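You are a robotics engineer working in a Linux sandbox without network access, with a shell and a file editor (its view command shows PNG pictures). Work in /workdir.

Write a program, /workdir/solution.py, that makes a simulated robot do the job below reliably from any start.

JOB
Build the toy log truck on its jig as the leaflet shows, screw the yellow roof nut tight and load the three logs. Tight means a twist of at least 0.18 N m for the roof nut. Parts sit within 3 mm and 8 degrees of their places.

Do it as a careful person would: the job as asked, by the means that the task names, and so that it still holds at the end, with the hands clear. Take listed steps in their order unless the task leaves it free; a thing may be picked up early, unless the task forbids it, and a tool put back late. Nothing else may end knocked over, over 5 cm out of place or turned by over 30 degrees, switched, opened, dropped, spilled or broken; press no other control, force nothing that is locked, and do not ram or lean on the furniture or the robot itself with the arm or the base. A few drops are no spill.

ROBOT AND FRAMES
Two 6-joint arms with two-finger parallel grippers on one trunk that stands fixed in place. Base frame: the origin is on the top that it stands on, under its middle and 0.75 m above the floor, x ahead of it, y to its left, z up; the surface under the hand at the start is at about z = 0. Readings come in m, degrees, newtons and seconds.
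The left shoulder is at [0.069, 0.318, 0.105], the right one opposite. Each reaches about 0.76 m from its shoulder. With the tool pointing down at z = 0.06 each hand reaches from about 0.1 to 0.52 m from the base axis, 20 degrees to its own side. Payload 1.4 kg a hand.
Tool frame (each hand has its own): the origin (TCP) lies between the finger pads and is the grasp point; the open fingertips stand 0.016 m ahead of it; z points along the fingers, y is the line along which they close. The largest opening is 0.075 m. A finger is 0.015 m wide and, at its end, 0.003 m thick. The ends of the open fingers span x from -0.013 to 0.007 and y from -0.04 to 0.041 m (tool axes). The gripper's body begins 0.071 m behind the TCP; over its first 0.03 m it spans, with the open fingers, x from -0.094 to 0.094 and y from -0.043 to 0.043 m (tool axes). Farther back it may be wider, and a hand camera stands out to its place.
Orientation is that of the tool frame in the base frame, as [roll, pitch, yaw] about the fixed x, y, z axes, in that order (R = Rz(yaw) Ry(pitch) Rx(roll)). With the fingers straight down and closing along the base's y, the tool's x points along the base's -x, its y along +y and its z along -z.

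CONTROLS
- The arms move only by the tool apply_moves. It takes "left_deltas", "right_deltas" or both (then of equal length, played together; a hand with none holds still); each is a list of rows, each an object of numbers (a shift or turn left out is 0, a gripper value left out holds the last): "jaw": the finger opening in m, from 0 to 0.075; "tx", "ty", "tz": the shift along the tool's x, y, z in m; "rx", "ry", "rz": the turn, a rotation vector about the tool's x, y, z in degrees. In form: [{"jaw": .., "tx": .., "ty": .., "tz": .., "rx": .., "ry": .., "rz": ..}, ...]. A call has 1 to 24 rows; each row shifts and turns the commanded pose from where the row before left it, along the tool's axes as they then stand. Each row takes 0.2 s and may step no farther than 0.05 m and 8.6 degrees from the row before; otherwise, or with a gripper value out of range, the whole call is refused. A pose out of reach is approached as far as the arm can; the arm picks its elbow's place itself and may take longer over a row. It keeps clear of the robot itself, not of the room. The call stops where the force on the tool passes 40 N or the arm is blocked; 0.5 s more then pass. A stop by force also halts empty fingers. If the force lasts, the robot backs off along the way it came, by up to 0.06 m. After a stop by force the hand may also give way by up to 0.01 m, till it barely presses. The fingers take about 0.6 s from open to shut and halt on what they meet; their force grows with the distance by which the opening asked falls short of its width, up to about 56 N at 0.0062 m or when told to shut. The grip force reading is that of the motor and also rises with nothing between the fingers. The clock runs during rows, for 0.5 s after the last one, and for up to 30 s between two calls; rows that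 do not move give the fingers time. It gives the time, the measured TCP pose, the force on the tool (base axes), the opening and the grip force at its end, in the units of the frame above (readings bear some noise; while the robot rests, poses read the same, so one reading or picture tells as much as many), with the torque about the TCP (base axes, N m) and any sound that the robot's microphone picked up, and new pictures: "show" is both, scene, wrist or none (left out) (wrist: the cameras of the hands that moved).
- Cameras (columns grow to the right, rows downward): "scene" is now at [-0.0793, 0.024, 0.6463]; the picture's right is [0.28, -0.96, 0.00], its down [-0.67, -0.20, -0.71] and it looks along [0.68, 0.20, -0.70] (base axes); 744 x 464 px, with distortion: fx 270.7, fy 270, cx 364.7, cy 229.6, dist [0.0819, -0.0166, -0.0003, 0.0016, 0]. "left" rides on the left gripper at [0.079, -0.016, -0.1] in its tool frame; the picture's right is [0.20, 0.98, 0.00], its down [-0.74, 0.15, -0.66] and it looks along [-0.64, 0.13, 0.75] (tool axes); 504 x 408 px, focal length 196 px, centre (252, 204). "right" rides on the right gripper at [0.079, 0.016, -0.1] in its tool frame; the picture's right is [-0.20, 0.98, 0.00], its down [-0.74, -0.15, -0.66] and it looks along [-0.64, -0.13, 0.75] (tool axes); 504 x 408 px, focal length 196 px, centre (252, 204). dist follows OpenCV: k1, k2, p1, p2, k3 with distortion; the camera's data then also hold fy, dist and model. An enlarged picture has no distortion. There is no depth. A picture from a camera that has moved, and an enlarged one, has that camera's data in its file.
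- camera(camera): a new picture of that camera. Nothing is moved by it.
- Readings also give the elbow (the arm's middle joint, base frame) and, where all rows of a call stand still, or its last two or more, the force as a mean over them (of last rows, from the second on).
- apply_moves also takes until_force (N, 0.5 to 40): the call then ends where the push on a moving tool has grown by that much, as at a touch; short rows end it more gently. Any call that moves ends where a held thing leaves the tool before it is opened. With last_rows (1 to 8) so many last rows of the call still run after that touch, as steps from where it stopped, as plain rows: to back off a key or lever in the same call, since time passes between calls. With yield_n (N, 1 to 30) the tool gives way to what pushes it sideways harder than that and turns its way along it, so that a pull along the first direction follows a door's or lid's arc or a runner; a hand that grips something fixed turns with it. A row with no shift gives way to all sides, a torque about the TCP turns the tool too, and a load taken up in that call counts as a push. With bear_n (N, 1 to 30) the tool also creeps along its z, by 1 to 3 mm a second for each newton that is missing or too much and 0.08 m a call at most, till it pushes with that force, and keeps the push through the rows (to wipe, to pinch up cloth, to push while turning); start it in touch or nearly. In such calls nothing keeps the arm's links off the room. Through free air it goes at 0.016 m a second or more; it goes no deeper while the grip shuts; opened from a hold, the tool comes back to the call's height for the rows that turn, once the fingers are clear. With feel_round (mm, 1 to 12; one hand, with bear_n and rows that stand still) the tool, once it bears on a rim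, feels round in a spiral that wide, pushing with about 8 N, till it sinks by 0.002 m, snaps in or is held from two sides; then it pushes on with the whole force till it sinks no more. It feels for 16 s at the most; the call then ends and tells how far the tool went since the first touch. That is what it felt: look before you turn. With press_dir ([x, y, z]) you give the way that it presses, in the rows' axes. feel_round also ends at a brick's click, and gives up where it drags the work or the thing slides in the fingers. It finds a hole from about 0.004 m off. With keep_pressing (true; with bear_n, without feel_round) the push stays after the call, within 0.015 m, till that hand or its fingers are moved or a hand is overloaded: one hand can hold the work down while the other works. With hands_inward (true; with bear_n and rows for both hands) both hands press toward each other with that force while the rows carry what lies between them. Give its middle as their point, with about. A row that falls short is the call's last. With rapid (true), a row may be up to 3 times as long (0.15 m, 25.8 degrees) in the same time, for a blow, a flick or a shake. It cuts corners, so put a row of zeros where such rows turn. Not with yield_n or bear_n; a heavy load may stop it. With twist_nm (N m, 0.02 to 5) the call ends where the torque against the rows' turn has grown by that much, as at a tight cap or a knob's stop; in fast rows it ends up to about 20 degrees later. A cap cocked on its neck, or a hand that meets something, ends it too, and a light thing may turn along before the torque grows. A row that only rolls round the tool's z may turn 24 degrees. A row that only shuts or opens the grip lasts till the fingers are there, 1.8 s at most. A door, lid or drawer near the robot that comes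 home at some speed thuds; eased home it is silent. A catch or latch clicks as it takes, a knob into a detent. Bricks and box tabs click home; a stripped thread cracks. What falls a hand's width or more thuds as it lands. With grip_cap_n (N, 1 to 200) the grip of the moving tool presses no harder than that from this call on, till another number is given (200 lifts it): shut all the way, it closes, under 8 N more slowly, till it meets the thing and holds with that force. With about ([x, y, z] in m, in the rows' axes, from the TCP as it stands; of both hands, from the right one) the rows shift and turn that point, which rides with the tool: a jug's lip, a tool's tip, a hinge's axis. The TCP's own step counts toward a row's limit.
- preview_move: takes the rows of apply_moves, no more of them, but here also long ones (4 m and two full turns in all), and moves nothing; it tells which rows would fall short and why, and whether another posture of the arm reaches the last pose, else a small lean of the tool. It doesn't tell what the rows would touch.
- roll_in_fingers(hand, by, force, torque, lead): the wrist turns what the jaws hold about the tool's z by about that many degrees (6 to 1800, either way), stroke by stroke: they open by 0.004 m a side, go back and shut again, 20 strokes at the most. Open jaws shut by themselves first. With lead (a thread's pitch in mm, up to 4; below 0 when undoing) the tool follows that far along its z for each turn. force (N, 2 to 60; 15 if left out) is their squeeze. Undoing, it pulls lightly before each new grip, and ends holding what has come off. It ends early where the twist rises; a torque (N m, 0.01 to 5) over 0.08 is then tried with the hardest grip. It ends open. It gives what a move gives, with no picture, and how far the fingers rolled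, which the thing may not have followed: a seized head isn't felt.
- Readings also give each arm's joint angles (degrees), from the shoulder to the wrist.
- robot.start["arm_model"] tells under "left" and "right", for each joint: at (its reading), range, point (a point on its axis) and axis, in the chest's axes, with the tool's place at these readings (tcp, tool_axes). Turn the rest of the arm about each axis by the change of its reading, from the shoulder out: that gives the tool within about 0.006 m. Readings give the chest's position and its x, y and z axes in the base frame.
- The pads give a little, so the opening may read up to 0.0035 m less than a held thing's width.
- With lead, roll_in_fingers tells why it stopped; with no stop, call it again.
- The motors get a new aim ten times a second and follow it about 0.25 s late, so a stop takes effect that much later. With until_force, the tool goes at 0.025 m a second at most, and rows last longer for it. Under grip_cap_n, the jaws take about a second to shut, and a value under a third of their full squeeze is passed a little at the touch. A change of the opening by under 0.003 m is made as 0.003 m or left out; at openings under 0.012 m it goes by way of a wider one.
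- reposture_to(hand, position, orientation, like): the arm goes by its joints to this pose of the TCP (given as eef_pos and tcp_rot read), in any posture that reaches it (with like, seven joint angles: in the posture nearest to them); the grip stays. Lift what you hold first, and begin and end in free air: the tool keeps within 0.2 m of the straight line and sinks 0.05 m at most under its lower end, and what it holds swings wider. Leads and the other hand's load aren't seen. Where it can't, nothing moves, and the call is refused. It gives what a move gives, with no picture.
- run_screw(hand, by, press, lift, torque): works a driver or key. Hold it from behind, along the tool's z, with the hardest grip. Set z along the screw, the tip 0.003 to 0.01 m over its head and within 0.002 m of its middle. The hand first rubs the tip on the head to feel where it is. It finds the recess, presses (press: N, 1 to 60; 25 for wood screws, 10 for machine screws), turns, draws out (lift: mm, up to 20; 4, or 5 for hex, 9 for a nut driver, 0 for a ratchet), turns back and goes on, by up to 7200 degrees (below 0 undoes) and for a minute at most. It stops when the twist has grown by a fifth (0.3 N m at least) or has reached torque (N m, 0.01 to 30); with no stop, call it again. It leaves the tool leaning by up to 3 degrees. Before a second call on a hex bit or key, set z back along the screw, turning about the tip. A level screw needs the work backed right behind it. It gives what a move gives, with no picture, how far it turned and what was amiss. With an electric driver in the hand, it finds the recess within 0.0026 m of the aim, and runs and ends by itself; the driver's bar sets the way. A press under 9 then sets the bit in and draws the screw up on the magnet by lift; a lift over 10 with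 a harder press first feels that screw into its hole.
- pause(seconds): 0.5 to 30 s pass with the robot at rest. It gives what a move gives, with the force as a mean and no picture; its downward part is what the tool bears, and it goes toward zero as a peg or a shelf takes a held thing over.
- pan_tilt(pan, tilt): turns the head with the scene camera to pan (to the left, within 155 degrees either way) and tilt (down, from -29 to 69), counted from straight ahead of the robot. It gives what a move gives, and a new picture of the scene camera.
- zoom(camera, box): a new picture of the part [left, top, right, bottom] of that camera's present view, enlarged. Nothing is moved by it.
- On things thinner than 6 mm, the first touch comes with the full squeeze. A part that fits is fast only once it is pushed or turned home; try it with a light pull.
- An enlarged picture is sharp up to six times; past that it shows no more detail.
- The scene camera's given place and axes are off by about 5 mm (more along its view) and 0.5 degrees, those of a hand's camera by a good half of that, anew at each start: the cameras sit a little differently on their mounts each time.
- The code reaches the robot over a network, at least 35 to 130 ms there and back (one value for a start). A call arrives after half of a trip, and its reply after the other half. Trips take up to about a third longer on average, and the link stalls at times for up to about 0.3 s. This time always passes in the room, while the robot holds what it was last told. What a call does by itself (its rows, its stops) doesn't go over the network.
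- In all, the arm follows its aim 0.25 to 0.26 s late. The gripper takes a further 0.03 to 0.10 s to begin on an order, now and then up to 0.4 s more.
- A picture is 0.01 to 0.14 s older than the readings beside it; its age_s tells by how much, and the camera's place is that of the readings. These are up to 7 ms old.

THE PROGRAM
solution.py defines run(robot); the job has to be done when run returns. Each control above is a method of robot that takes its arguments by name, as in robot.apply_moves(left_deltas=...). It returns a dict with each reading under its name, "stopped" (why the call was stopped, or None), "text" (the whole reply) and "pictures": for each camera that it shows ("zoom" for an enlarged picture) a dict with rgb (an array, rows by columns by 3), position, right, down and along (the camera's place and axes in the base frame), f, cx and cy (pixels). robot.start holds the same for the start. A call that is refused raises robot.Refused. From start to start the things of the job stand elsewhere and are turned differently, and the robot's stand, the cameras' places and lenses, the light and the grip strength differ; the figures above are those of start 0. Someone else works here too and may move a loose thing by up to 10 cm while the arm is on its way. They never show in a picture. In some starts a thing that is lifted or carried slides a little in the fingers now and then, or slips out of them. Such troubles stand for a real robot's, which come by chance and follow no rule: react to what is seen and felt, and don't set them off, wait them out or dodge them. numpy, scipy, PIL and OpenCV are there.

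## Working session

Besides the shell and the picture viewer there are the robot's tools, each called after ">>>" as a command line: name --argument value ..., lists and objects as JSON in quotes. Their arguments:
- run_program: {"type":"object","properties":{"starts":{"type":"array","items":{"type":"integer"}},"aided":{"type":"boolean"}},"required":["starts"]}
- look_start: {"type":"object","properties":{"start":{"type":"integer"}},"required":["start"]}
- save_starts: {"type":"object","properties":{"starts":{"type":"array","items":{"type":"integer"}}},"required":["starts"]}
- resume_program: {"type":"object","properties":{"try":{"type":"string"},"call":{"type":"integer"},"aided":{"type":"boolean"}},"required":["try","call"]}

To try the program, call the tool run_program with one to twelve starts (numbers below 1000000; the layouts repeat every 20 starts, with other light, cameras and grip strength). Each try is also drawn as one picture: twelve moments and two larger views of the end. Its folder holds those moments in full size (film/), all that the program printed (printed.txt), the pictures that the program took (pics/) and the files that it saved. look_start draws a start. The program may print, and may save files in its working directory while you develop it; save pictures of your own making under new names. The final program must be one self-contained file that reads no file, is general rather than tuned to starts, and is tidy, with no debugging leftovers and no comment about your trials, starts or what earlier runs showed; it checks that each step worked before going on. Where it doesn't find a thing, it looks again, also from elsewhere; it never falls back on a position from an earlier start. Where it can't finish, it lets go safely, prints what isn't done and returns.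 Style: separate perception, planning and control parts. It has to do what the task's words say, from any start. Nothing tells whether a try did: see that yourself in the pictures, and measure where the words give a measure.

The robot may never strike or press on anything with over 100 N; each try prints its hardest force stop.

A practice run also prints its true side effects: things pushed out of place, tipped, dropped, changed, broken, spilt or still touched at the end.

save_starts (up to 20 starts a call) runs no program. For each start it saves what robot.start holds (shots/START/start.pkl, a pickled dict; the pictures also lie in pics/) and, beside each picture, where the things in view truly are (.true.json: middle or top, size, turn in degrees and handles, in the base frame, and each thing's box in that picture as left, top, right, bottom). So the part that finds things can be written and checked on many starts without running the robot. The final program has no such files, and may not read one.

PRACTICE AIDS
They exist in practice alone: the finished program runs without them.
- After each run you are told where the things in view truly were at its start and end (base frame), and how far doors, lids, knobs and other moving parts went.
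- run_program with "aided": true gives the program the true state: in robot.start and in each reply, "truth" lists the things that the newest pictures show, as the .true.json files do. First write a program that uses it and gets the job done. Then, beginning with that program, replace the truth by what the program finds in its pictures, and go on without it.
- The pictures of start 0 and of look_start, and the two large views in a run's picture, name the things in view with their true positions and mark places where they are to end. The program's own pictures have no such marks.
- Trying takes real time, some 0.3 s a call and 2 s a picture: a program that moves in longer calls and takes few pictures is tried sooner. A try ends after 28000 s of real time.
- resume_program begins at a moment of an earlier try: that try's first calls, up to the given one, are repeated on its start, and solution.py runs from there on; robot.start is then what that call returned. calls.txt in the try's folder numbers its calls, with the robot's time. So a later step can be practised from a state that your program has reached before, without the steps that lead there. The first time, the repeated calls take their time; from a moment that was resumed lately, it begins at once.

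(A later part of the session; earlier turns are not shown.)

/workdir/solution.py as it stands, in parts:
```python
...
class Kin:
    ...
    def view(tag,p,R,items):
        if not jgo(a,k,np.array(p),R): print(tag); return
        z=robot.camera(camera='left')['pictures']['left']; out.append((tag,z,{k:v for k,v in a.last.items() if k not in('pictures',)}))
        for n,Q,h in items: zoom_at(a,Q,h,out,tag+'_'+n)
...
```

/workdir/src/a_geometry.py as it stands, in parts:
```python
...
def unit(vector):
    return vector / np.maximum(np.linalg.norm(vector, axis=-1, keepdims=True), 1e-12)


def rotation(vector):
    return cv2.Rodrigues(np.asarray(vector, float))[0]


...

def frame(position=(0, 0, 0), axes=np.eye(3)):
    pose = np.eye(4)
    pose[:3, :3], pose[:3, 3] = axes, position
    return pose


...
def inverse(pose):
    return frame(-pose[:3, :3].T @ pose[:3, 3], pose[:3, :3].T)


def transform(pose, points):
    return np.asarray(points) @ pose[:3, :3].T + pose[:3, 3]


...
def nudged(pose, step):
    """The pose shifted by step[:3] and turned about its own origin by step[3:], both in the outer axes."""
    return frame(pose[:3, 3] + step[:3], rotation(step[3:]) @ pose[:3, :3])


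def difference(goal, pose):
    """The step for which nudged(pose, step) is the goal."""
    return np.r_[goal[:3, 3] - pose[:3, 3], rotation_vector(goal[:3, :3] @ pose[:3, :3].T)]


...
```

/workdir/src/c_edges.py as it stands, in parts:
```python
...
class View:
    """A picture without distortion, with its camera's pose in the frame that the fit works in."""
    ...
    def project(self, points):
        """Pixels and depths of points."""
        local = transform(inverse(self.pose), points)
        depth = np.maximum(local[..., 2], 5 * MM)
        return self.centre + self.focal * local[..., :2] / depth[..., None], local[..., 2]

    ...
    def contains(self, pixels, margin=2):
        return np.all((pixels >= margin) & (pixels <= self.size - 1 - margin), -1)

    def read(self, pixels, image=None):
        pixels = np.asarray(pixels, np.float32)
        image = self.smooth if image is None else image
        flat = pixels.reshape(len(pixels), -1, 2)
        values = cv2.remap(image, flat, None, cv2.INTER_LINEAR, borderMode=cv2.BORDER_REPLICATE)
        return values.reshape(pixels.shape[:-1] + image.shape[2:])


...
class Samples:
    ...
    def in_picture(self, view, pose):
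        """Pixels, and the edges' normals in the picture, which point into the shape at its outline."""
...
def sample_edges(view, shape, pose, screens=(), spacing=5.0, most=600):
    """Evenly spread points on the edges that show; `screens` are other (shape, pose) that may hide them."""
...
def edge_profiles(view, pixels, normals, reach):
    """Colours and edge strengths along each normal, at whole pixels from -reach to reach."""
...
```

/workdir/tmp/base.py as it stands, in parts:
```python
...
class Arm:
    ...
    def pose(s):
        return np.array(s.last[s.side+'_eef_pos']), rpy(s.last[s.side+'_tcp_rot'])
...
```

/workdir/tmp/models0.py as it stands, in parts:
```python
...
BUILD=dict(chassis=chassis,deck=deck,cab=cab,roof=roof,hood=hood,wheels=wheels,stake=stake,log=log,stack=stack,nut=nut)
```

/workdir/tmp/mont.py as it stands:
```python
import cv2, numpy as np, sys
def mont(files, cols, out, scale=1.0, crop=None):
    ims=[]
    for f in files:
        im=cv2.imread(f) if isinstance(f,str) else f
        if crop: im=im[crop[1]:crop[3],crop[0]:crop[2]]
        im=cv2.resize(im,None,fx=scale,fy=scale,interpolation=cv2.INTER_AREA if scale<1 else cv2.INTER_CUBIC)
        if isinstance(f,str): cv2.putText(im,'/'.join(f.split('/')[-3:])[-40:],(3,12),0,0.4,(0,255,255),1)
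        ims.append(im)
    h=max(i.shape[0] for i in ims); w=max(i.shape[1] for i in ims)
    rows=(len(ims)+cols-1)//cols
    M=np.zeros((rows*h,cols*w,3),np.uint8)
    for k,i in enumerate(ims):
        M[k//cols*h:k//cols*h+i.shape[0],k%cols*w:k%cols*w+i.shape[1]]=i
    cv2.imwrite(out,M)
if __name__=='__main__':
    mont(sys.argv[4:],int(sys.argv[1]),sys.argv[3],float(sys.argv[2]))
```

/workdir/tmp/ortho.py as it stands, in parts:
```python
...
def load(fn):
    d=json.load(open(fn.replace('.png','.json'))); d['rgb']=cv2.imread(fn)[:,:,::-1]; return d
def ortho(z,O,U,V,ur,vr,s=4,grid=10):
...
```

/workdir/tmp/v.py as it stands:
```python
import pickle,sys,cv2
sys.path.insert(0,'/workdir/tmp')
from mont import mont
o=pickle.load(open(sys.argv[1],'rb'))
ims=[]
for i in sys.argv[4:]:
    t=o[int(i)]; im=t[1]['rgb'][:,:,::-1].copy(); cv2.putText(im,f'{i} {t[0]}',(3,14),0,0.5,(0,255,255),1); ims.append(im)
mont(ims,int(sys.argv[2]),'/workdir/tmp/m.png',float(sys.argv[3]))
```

>>> run_program --starts '[0]'

```text
start 0: the program ran to its end; ended at 68 s after 62 calls; force stops 0; side effects: none; picture: runs/006_start0/film.png
truly, at the start (base frame, m): wheel set middle [0.262, 0.529, 0.035], turned -90.0 degrees; wheel set middle [0.262, 0.614, 0.035], turned -90.0 degrees; wheel set middle [0.262, 0.699, 0.035], turned -90.0 degrees; truck deck middle [0.377, 0.631, 0.019], turned -90.0 degrees; truck cab middle [0.482, 0.623, 0.043], turned 61.0 degrees; truck hood middle [0.449, 0.395, 0.025], turned 136.0 degrees; cab roof middle [0.472, 0.732, 0.019], turned -90.0 degrees; exhaust stack middle [0.44, 0.154, 0.033], turned -134.0 degrees; load stake middle [0.247, 0.08, 0.039], turned -90.0 degrees; load stake middle [0.297, 0.08, 0.039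], turned -90.0 degrees; load stake middle [0.347, 0.08, 0.039], turned -90.0 degrees; load stake middle [0.397, 0.08, 0.039], turned -90.0 degrees; toy log middle [0.267, -0.032, 0.02], turned -148.0 degrees; toy log middle [0.337, -0.032, 0.02], turned -148.0 degrees; toy log middle [0.407, -0.032, 0.02], turned -147.0 degrees; roof nut middle [0.234, 0.382, 0.022], turned -67.0 degrees
truly, at the end (base frame, m): wheel set middle [0.262, 0.529, 0.035], turned -90.0 degrees; wheel set middle [0.262, 0.614, 0.035], turned -90.0 degrees; wheel set middle [0.262, 0.699, 0.035], turned -90.0 degrees; truck deck middle [0.377, 0.631, 0.019], turned -90.0 degrees; truck cab middle [0.482, 0.623, 0.043], turned 61.0 degrees; truck hood middle [0.449, 0.395, 0.025], turned 136.0 degrees; cab roof middle [0.472, 0.732, 0.019], turned -90.0 degrees; exhaust stack middle [0.44, 0.154, 0.033], turned -134.0 degrees; load stake middle [0.247, 0.08, 0.039], turned -90.0 degrees; load stake middle [0.297, 0.08, 0.039], turned -90.0 degrees; load stake middle [0.347, 0.08, 0.039], turned -90.0 degrees; load stake middle [0.397, 0.08, 0.039], turned -90.0 degrees; toy log middle [0.267, -0.032, 0.02], turned -148.0 degrees; toy log middle [0.337, -0.032, 0.02], turned -148.0 degrees; toy log middle [0.407, -0.032, 0.02], turned -147.0 degrees; roof nut middle [0.234, 0.382, 0.022], turned -67.0 degrees
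 t 1.0 cmd [0.19 0.63 0.15] err mm [-0.7  0.   0. ] deg [ 0.2 -0.1  0. ] q [-62.1, 22.0, 0.0, 72.5, 84.4, 90.5, -61.9] F [-2.5, -3.5, -2.4] 
unreachable [0.42 0.62 0.13] None
A
unreachable [0.45 0.72 0.12] None
B
unreachable [0.38 0.7  0.12] None
C
```

```bash
cd /workdir; d=$(ls -d runs/* | tail -1); cat $d/printed.txt | head -50; python3 -c "
import pickle
o=pickle.load(open('$d/views.pkl','rb'))
print([(i,t[0]) for i,t in enumerate(o)])"; python3 tmp/v.py $d/views.pkl 4 0.65 3 4 5 7 8 9 11 12 15 16 23 25
```

```text
 t 1.0 cmd [0.19 0.63 0.15] err mm [-0.7  0.   0. ] deg [ 0.2 -0.1  0. ] q [-62.1, 22.0, 0.0, 72.5, 84.4, 90.5, -61.9] F [-2.5, -3.5, -2.4] 
unreachable [0.42 0.62 0.13] None
A
unreachable [0.45 0.72 0.12] None
B
unreachable [0.38 0.7  0.12] None
C
[(0, 'w'), (1, 'd'), (2, 'cr'), (3, 'grip'), (4, 'grip'), (5, 'sgrip'), (6, 'own'), (7, 'grip'), (8, 'grip'), (9, 'sgrip'), (10, 'own'), (11, 'grip'), (12, 'grip'), (13, 'sgrip'), (14, 'own'), (15, 'grip'), (16, 'grip'), (17, 'sgrip'), (18, 'own'), (19, 'grip'), (20, 'grip'), (21, 'sgrip'), (22, 'own'), (23, 'grip'), (24, 'grip'), (25, 'sgrip'), (26, 'own'), (27, 'D'), (28, 'D_d0'), (29, 'D_d1'), (30, 'D_dall'), (31, 'D_r'), (32, 'D_c'), (33, 'E'), (34, 'E_d0'), (35, 'E_d1'), (36, 'E_dall'), (37, 'E_r'), (38, 'E_c')]
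```

View /workdir/tmp/m.png

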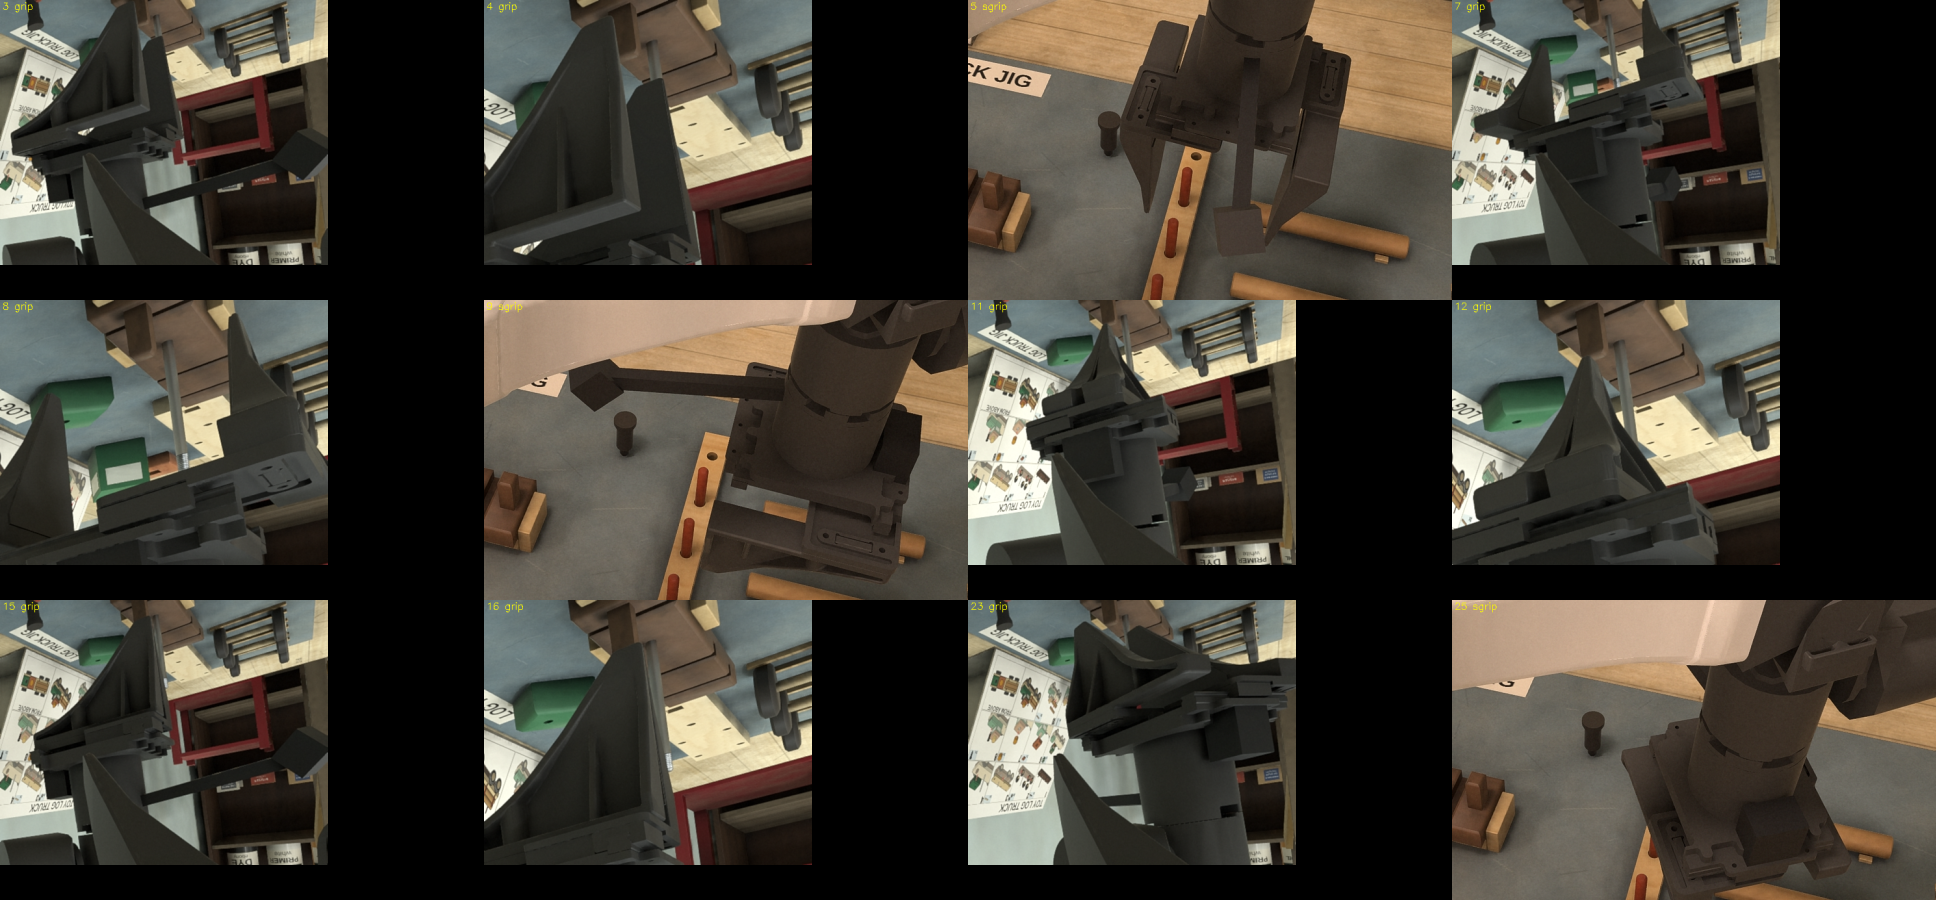

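```bash
cd /workdir; cat > tmp/dev.py <<'E'
import sys,pickle,json,glob
sys.path.insert(0,'/workdir/tmp')
for f in ['a_geometry','b_shapes','c_edges']: exec(open(f'/workdir/src/{f}.py').read())
exec(open('/workdir/tmp/models0.py').read())
from mont import mont
np.set_printoptions(precision=4, suppress=True, linewidth=200)
def campose(z): return frame(z['position'],Rotation.from_matrix(np.array([z['right'],z['down'],z['along']]).T).as_matrix())
def P(x,y,z,yaw): return frame([x,y,z],rotation(Z*yaw*DEG))
def draw(view,items,scale=1,screens=True):
    im=cv2.resize((255*(view.rgb[:,:,::-1]/255)**0.75).astype('u1'),None,fx=scale,fy=scale,interpolation=cv2.INTER_CUBIC)
    for k,(s,p) in enumerate(items):
        if not len(s.pairs): continue
        sm=sample_edges(view,s,p,[it for j,it in enumerate(items) if j!=k] if screens else (),spacing=4/scale,most=3000)
        px=view.project(transform(p,sm.points))[0]
        for u,v in (px+.5)*scale: im[int(v),int(u)]=(255,0,255)
    return im
def orient_maps(view,blur):
    g=view.smooth; gx=cv2.Sobel(g,cv2.CV_32F,1,0)/4; gy=cv2.Sobel(g,cv2.CV_32F,0,1)/4
    lev=np.linalg.norm(g,axis=2)+60; maps=[]
    xx=(gx*gx).sum(2);yy=(gy*gy).sum(2);xy=(gx*gy).sum(2)
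    for k in range(8):
        c,s=np.cos(k*np.pi/8),np.sin(k*np.pi/8)
        e=np.sqrt(np.maximum((c*c-s*s*2)*xx+(s*s-2*c*c)*yy+6*c*s*xy,0))/lev
        m=np.minimum(e/0.15,1); m=cv2.GaussianBlur(m,(0,0),blur); maps.append(m)
    return np.array(maps)
def coarse(view,items,rng=22,rolls=np.arange(-6,6.1,1.5)):
    maps=orient_maps(view,1.2); best=(-1,)
    sms=[sample_edges(view,s,p,[it for j,it in enumerate(items) if j!=k],spacing=5,most=100) for k,(s,p) in enumerate(items)]
    pts=np.vstack([transform(p,sm.points) for sm,(s,p) in zip(sms,items)]); nr=np.vstack([sm.in_picture(view,p)[1] for sm,(s,p) in zip(sms,items) if len(sm.edge)])
    k=np.round(np.arctan2(nr[:,1],nr[:,0])/(np.pi/8)).astype(int)%8
    base=view.pose.copy(); loc=transform(inverse(base),pts)
    g=np.arange(-7,7.01,0.4)
    for rz in rolls:
      for rx in g:
        Rs=Rotation.from_rotvec(np.c_[np.full(len(g),rx),g,np.full(len(g),rz)]*DEG).as_matrix()
        l=np.einsum('ni,gij->gnj',loc,Rs); px=view.centre+view.focal*l[...,:2]/l[...,2:]
        ok=view.contains(px); pi=np.clip(np.round(px).astype(int),0,view.size-1)
        sc=(maps[k[None],pi[...,1],pi[...,0]]*ok).mean(1); j=sc.argmax()
        if sc[j]>best[0]: best=(sc[j],base@frame(axes=Rs[j]))
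    return best
def match(view,sm,pose,reach,sig):
    px,nr=sm.in_picture(view,pose)
    col,slope,st=edge_profiles(view,px,nr,reach)
    peak=(slope[:,1:-1]>=slope[:,:-2])&(slope[:,1:-1]>slope[:,2:])
    den=slope[:,:-2]-2*slope[:,1:-1]+slope[:,2:]
    off=np.arange(-reach+1,reach)+np.where(peak,0.5*(slope[:,:-2]-slope[:,2:])/np.minimum(den,-1e-6),0)
    s=st[:,1:-1]; s=peak*s**2/(s**2+0.05**2)
    sc=s*np.exp(-0.5*(off/sig)**2); j=sc.argmax(1); i=np.arange(len(j))
    return px,nr,off[i,j],sc[i,j]*s[i,j]
def dpix(view,Pw,nr):
    l=transform(inverse(view.pose),Pw); z=l[:,2:]
    g=np.c_[nr,-(nr*l[:,:2]).sum(1)/z[:,0]]*view.focal/z
    return g@view.pose[:3,:3].T
def fitcam(views,items,sched):
    for reach,sig in sched:
        H=np.diag([1/.01**2]*3+[1/.1**2]*3)*1.0; b=np.zeros(6)
        for v in views:
            for k,(s,p) in enumerate(items):
                if not len(s.pairs): continue
                sm=sample_edges(v,s,p,[it for j,it in enumerate(items) if j!=k],most=150)
                if len(sm.edge)<3: continue
                px,nr,off,w=match(v,sm,p,reach,sig); Pw=transform(p,sm.points); g=dpix(v,Pw,nr)
                J=-np.c_[g,np.cross(Pw-v.pose[:3,3],g)]; H+=J.T@(J*w[:,None]); b+=J.T@(w*off)
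        st=np.linalg.solve(H,b)
        new=nudged(views[0].pose,st)
        for v in views: v.pose=new
E
cat > tmp/t2.py <<'E'
exec(open('/workdir/tmp/dev.py').read())
S={k:f(D) for k,f in BUILD.items()}
ly=rotation(Y*np.pi/2); lx=rotation(X*np.pi/2)
OBJ=[('chassis',P(.342,.332,.025,-90)),('deck',P(.377,.631,.011,-90)),('cab',P(.482,.623,.011,61)),('hood',P(.449,.395,.011,136)),('roof',P(.472,.732,.011,-90)),('stack',P(.44,.154,.011,0)),('nut',P(.234,.382,.011,0))]
OBJ+=[('wheels',frame([.262,y,.035],ly)) for y in(.529,.614,.699)]+[('stake',P(x,.08,.011,0)) for x in(.247,.297,.347,.397)]+[('log',frame([x,-.032,.02],lx)) for x in(.267,.337,.407)]
items=[(S[n],p) for n,p in OBJ]
groups=[]
for run in ['004','006']:
    o=pickle.load(open(f'/workdir/runs/{run}_start0/views.pkl','rb'))
    for tag,z,last in o:
        if run=='006' and tag in('w','d','cr','grip','sgrip'): continue
        if '_' not in tag: groups.append(dict(tag=tag,pics=[],last=last))
        groups[-1]['pics'].append(z)
ims=[]
for g in groups:
    vs=[View(z,campose(z)) for z in g['pics']]; rep=vs[0].pose.copy()
    sc,p=coarse(vs[0],items); vs[0].pose=p
    fitcam(vs[:1],items,[(6,3),(6,2),(4,1.5),(4,1.5),(3,1),(3,1)])
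    g['pose']=vs[0].pose; g['rep']=rep
    d=difference(g['pose'],rep); print(g['tag'],round(sc,2),np.round(d[:3]*1e3,1),np.round(d[3:]/DEG,1))
    ims.append(draw(vs[0],items))
pickle.dump((groups,OBJ),open('/workdir/tmp/groups.pkl','wb'))
mont(ims[:12],4,'/workdir/tmp/m.png')
E
time python3 tmp/t2.py
```

```text
w0 0.37 [ 4.1 -0.1  2.3] [-0.   2.1 -0.2]
w90 0.4 [ 4.  -2.4 -5.8] [ 1.   3.2 -0.7]
c0 0.5 [ 6.  -3.5 -4. ] [1.  2.6 0.3]
c-30 0.48 [2.  0.8 0.2] [-0.3  2.3 -0.9]
h0 0.52 [ 3.4 -1.5 -0.1] [ 1.8  1.3 -0.4]
h90 0.29 [ 1.1  0.9 -4.9] [ 1.4  1.2 -0.4]
h-90 0.35 [ 5.7 -0.2 -1.6] [ 0.1  2.5 -0.3]
ch0 0.51 [ 3.8 -0.7 -0.2] [ 2.3  0.9 -0.2]
ch90 0.33 [ 3.5 -0.5 -7.2] [ 3.   1.8 -0.8]
ch-90 0.45 [ 2.9 -3.4  2.3] [ 1.5  1.6 -0.6]
n0 0.4 [ 2.5 -0.7 -0.2] [ 1.9  1.2 -0.3]
s0 0.4 [ 3.   0.  -0.1] [2.4 0.1 0.2]
st0 0.44 [ 1.5 -3.8  1.6] [ 2.4 -1.6 -0.3]
l0 0.42 [ 1.8 -2.  -8.9] [ 2.8 -2.  -0.6]
l90 0.54 [ 0.9 -4.7  0.6] [ 2.6 -2.1 -0.3]
own 0.48 [ 2.6 -2.3 -6.3] [ 3.  -1.3 -0.5]
own 0.53 [ 2.2 -5.6  2.2] [ 2.9 -1.5 -0.3]
own 0.52 [ 1.5 -5.6  1.9] [ 2.8 -1.6 -0.3]
own 0.49 [ 2.3 -2.2 -6.4] [ 3.  -1.3 -0.6]
own 0.32 [ 1.1  0.7 -9.5] [ 3.  -0.9 -0.8]
own 0.58 [-1.3 -2.8  2.6] [ 2.4 -1.8 -0.3]
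D 0.4 [ 3.5 -1.5  0.4] [-0.2  2.1 -0. ]
E 0.33 [ 8.1 -2.4 -0.9] [-0.7  3.1  0.1]
real	0m17.559s
user	0m17.442s
sys	0m0.284s
```

View /workdir/tmp/m.png

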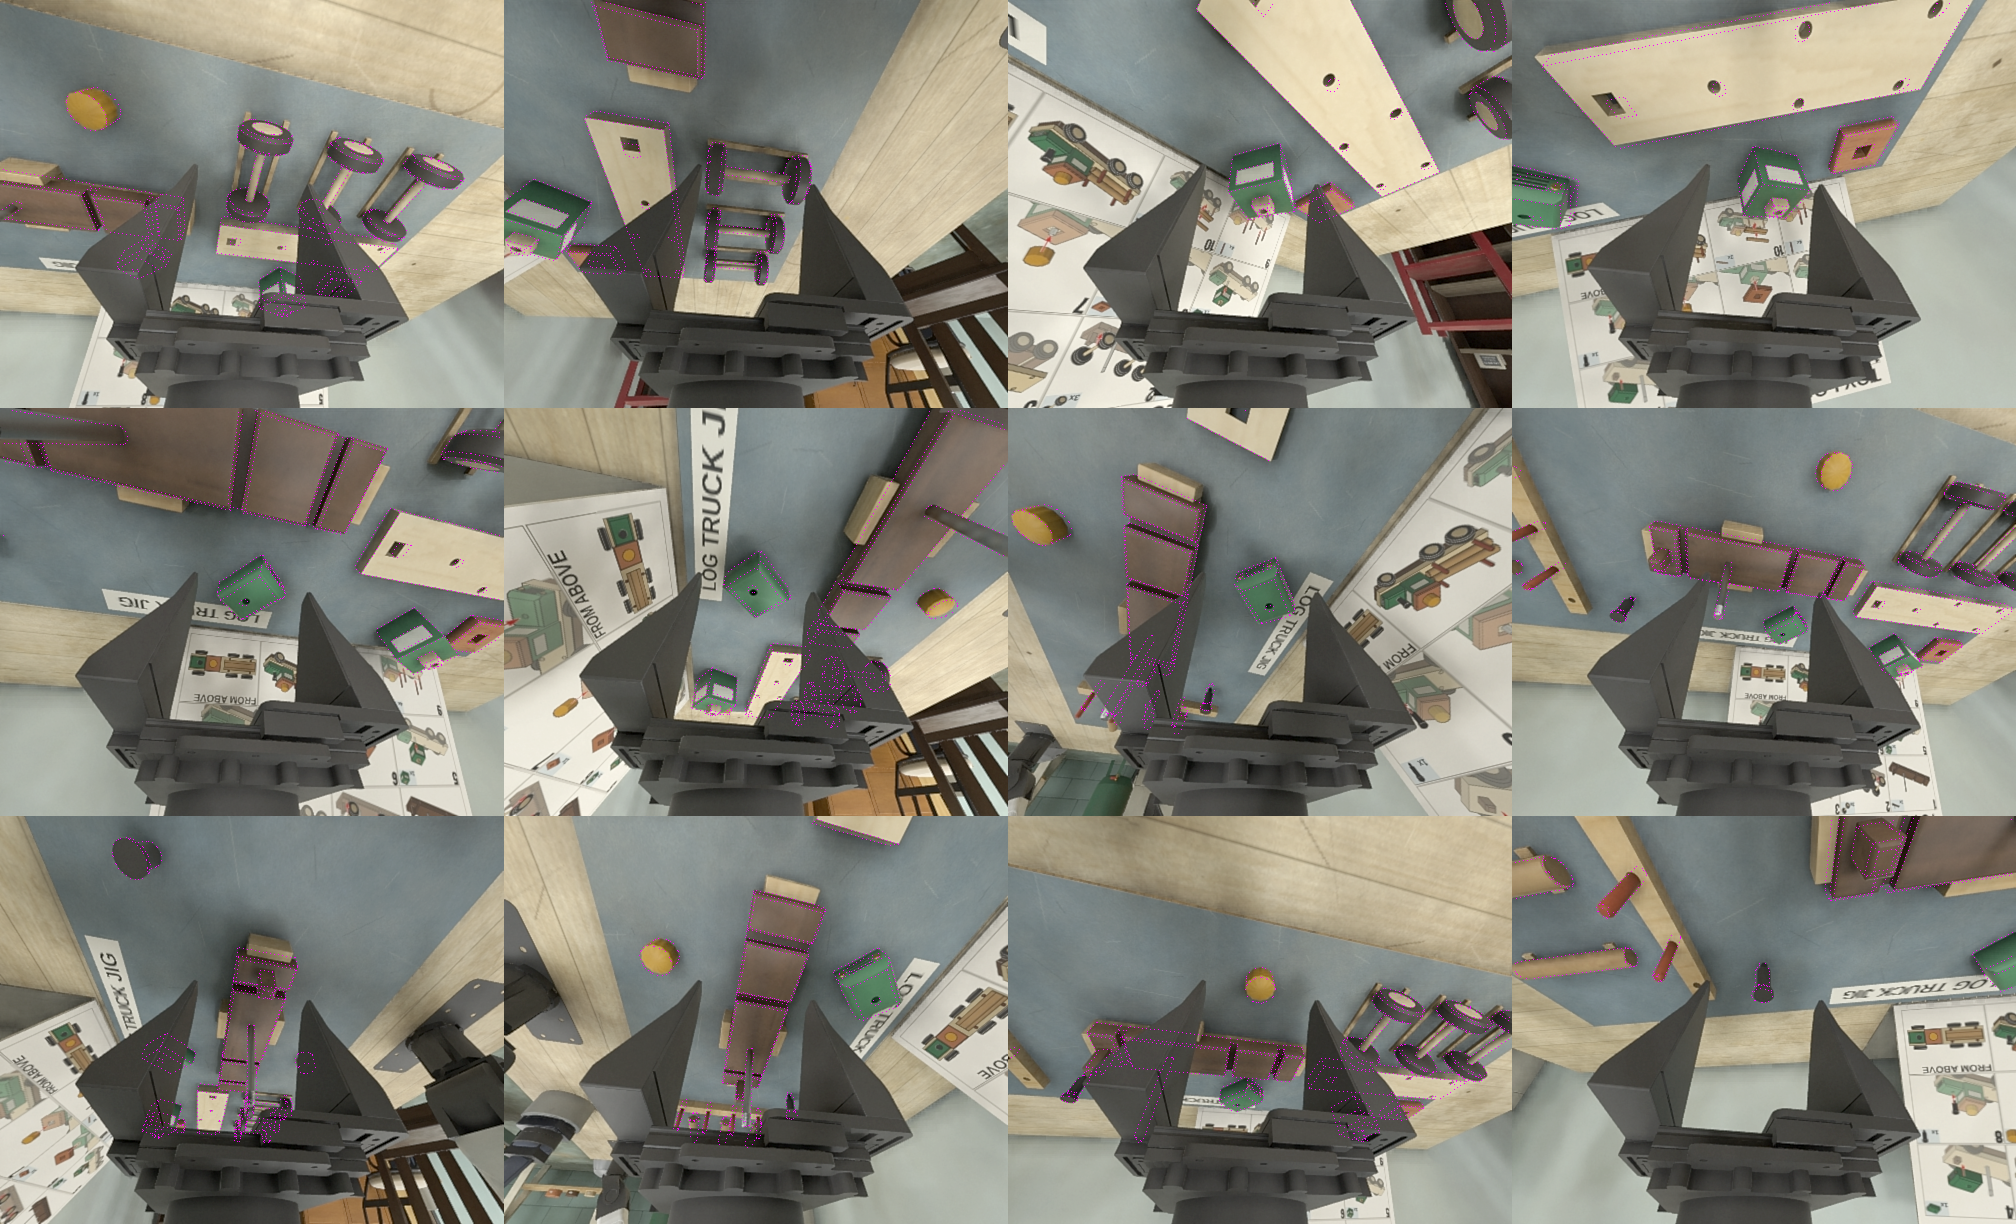

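```bash
cd /workdir; cat > tmp/t3.py <<'E'
exec(open('/workdir/tmp/dev.py').read())
from ortho import ortho
o=pickle.load(open('/workdir/runs/006_start0/views.pkl','rb'))
def tool(last): return frame(last['left_eef_pos'],Rotation.from_euler('xyz',last['left_tcp_rot'],degrees=True).as_matrix())
ims=[]
T=tool(o[15][2]); print(inverse(T)@campose(o[18][1])); print(inverse(T)@campose(o[15][1]))
a=ortho(o[15][1],T[:3,3],T[:3,0],T[:3,2],(-110,110),(-150,30),4)
T=tool(o[7][2]);print(inverse(T)@campose(o[7][1]))
b=ortho(o[7][1],T[:3,3],T[:3,1],T[:3,2],(-110,110),(-150,30),4)
for i in (6,18,22):
    im=cv2.resize((255*(o[i][1]['rgb'][150:408,50:450,::-1]/255)**0.5).astype('u1'),None,fx=2.2,fy=2.2,interpolation=cv2.INTER_CUBIC)
    for x in range(60,450,20): cv2.putText(im,str(x),(int((x-50)*2.2)-8,10),0,.33,(0,0,255)); im[::6,int((x-50)*2.2)]=(0,255,255)
    for y in range(160,408,20): cv2.putText(im,str(y),(0,int((y-150)*2.2)+3),0,.33,(0,0,255)); im[int((y-150)*2.2),::6]=(0,255,255)
    ims.append(im)
mont([a,b]+ims[:2],2,'/workdir/tmp/m.png')
E
python3 tmp/t3.py
```

```text
[[ 0.2013 -0.7387 -0.6432  0.0784]
 [ 0.9795  0.1525  0.1315 -0.017 ]
 [ 0.0009 -0.6565  0.7543 -0.0998]
 [ 0.      0.      0.      1.    ]]
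[[ 0.7855 -0.1167 -0.6078  0.0736]
 [ 0.6008 -0.0917  0.7941 -0.352 ]
 [-0.1484 -0.9889 -0.0019 -0.117 ]
 [ 0.      0.      0.      1.    ]]
[[ 0.613  -0.097   0.7841 -0.3521]
 [-0.7751  0.1187  0.6206 -0.0802]
 [-0.1533 -0.9882 -0.0024 -0.1157]
 [ 0.      0.      0.      1.    ]]
```

View /workdir/tmp/m.png

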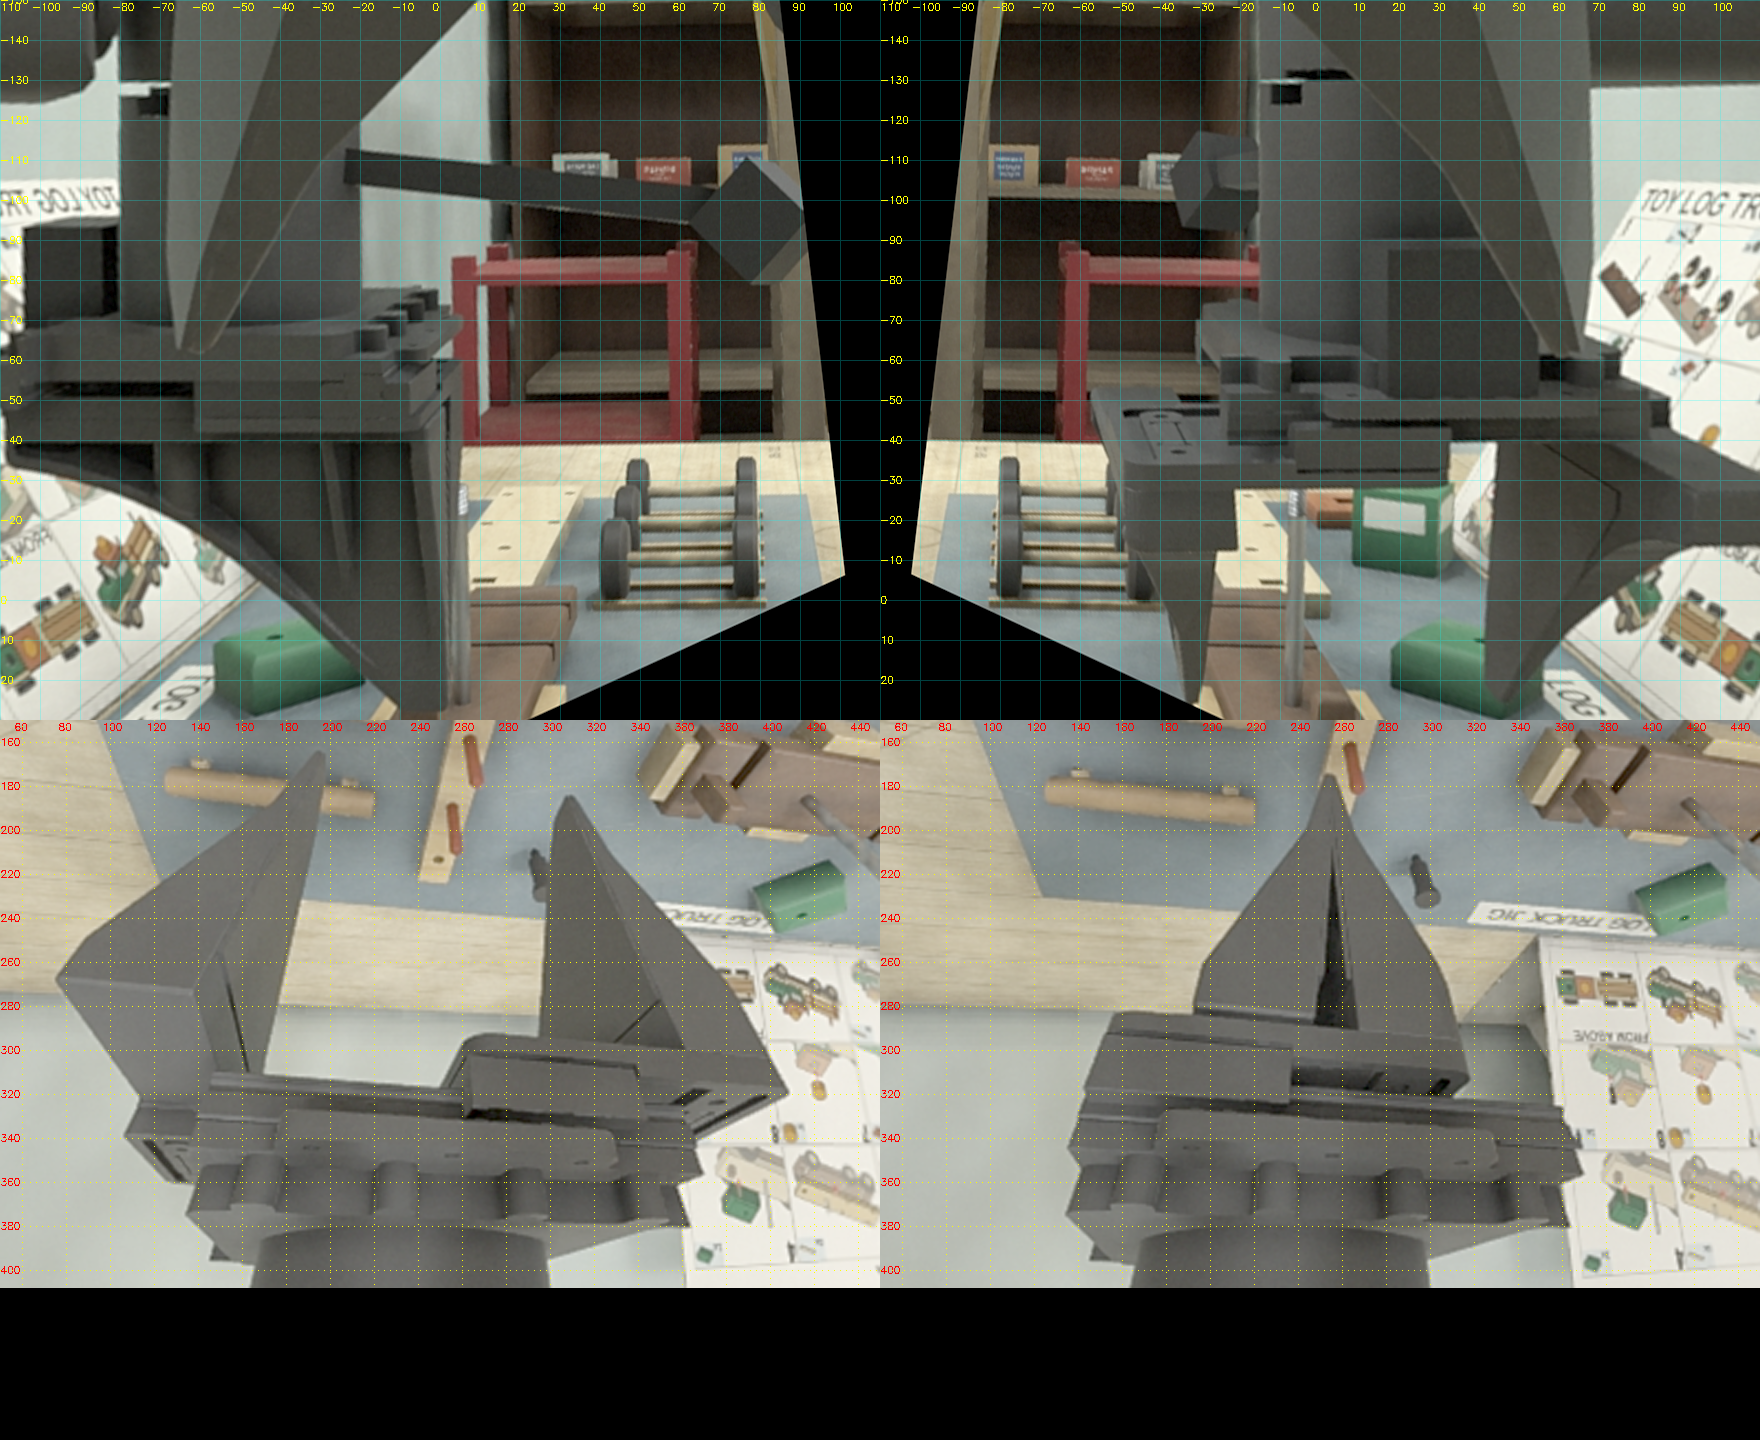

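```bash
cd /workdir; cat > tmp/t4.py <<'E'
exec(open('/workdir/tmp/dev.py').read())
o=pickle.load(open('/workdir/runs/006_start0/views.pkl','rb'))
def tool(last): return frame(last['left_eef_pos'],Rotation.from_euler('xyz',last['left_tcp_rot'],degrees=True).as_matrix())
C=inverse(tool(o[18][2]))@campose(o[18][1]); v=View(o[18][1],C)
def tri(po,pc,sg):
    A=[];b=[]
    for p,sh in((po,sg*.0375),(pc,0)):
        r=unit(v.ray(np.array(p,float))); M=np.eye(3)-np.outer(r,r); A.append(M); b.append(M@(C[:3,3]-[0,sh,0]))
    x,res,*_=np.linalg.lstsq(np.vstack(A),np.hstack(b),rcond=None); return np.round(x*1e3,1),np.round(np.sqrt(res)*1e3,1)
for po,pc in [((196,164),(254,175)),((180,190),(245,201)),((89,249),(196,262)),((75,267),(192,280)),((138,274),(248,288)),((149,255),(250,268))]: print(tri(po,pc,-1))
for po,pc in [((309,185),(256,175)),((327,213),(265,203)),((374,271),(305,262)),((407,319),(317,313)),((360,299),(267,291)),((262,295),(156,283))]: print(tri(po,pc,1))
for p in [(169,310),(295,293),(302,196),(197,180)]:
    r=v.ray(np.array(p,float)); y=-.0375 if p[0]<250 else .0375
    print(p,np.round((C[:3,3]+r*(y-C[1,3])/r[1])*1e3,1))
for i in range(0,20,4):
    s=pickle.load(open(f'/workdir/shots/{i}/start.pkl','rb')); print(np.round(inverse(tool(s))@campose(s['pictures']['left']),4)[:3].ravel(),s['pictures']['left']['f'],s['pictures']['scene']['f'],s['pictures']['left'].keys())
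o=pickle.load(open('/workdir/runs/005_start0/views.pkl','rb'))
ims=[]
for i in (11,17,23):
    z=o[i][1]; im=cv2.resize((255*(z['rgb'][:,:,::-1]/255)**0.45).astype('u1'),None,fx=1.3,fy=1.3,interpolation=cv2.INTER_CUBIC); ims.append(im)
mont(ims,3,'/workdir/tmp/m.png')
E
python3 tmp/t4.py
```

```text
(array([ 9.9, -1.3,  9.8]), array([0.4]))
(array([  4.2,  -5.8, -11.1]), array([0.3]))
(array([  9.8, -24.5, -58. ]), array([0.3]))
(array([ 10.3, -24.3, -65.4]), array([0.3]))
(array([ 11.1,  -4.4, -66.3]), array([0.7]))
(array([ 11. ,  -3.8, -58.6]), array([0.4]))
(array([ 9. ,  0.1, 10.8]), array([0.3]))
(array([  9.2,   4.8, -16.5]), array([0.1]))
(array([  0.9,  25.5, -46.4]), array([0.2]))
(array([  8.1,  21.7, -71.9]), array([0.4]))
(array([  9.9,   2.8, -66.5]), array([0.3]))
(array([  8.1, -36.1, -67.2]), array([0.5]))
(169, 310) [-38.6 -37.5 -58.6]
(295, 293) [-43.6  37.5 -40.4]
(302, 196) [-2.9 37.5 12.8]
(197, 180) [ -0.4 -37.5   7.6]
[ 0.2029 -0.7383 -0.6432  0.0784  0.9792  0.1533  0.133  -0.0171  0.0004 -0.6569  0.754  -0.0998] 196.3 270.7 dict_keys(['position', 'right', 'down', 'along', 'f', 'cx', 'cy', 'age_s', 'rgb'])
[ 0.2037 -0.7379 -0.6434  0.0786  0.979   0.1536  0.1338 -0.016   0.0001 -0.6572  0.7538 -0.0998] 196.3 329.1 dict_keys(['position', 'right', 'down', 'along', 'f', 'cx', 'cy', 'age_s', 'rgb'])
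[ 0.2028 -0.7384 -0.6431  0.0793  0.9792  0.1513  0.135  -0.0164 -0.0024 -0.6571  0.7538 -0.0996] 196.3 289.5 dict_keys(['position', 'right', 'down', 'along', 'f', 'cx', 'cy', 'age_s', 'rgb'])
[ 0.2022 -0.7387 -0.643   0.0788  0.9793  0.153   0.1323 -0.0158  0.0007 -0.6564  0.7544 -0.0998] 196.3 347.7 dict_keys(['position', 'right', 'down', 'along', 'f', 'cx', 'cy', 'age_s', 'rgb'])
[ 0.2015 -0.7383 -0.6436  0.0793  0.9795  0.1508  0.1338 -0.0163 -0.0017 -0.6574  0.7536 -0.1001] 196.3 298.6 dict_keys(['position', 'right', 'down', 'along', 'f', 'cx', 'cy', 'age_s', 'rgb'])
```

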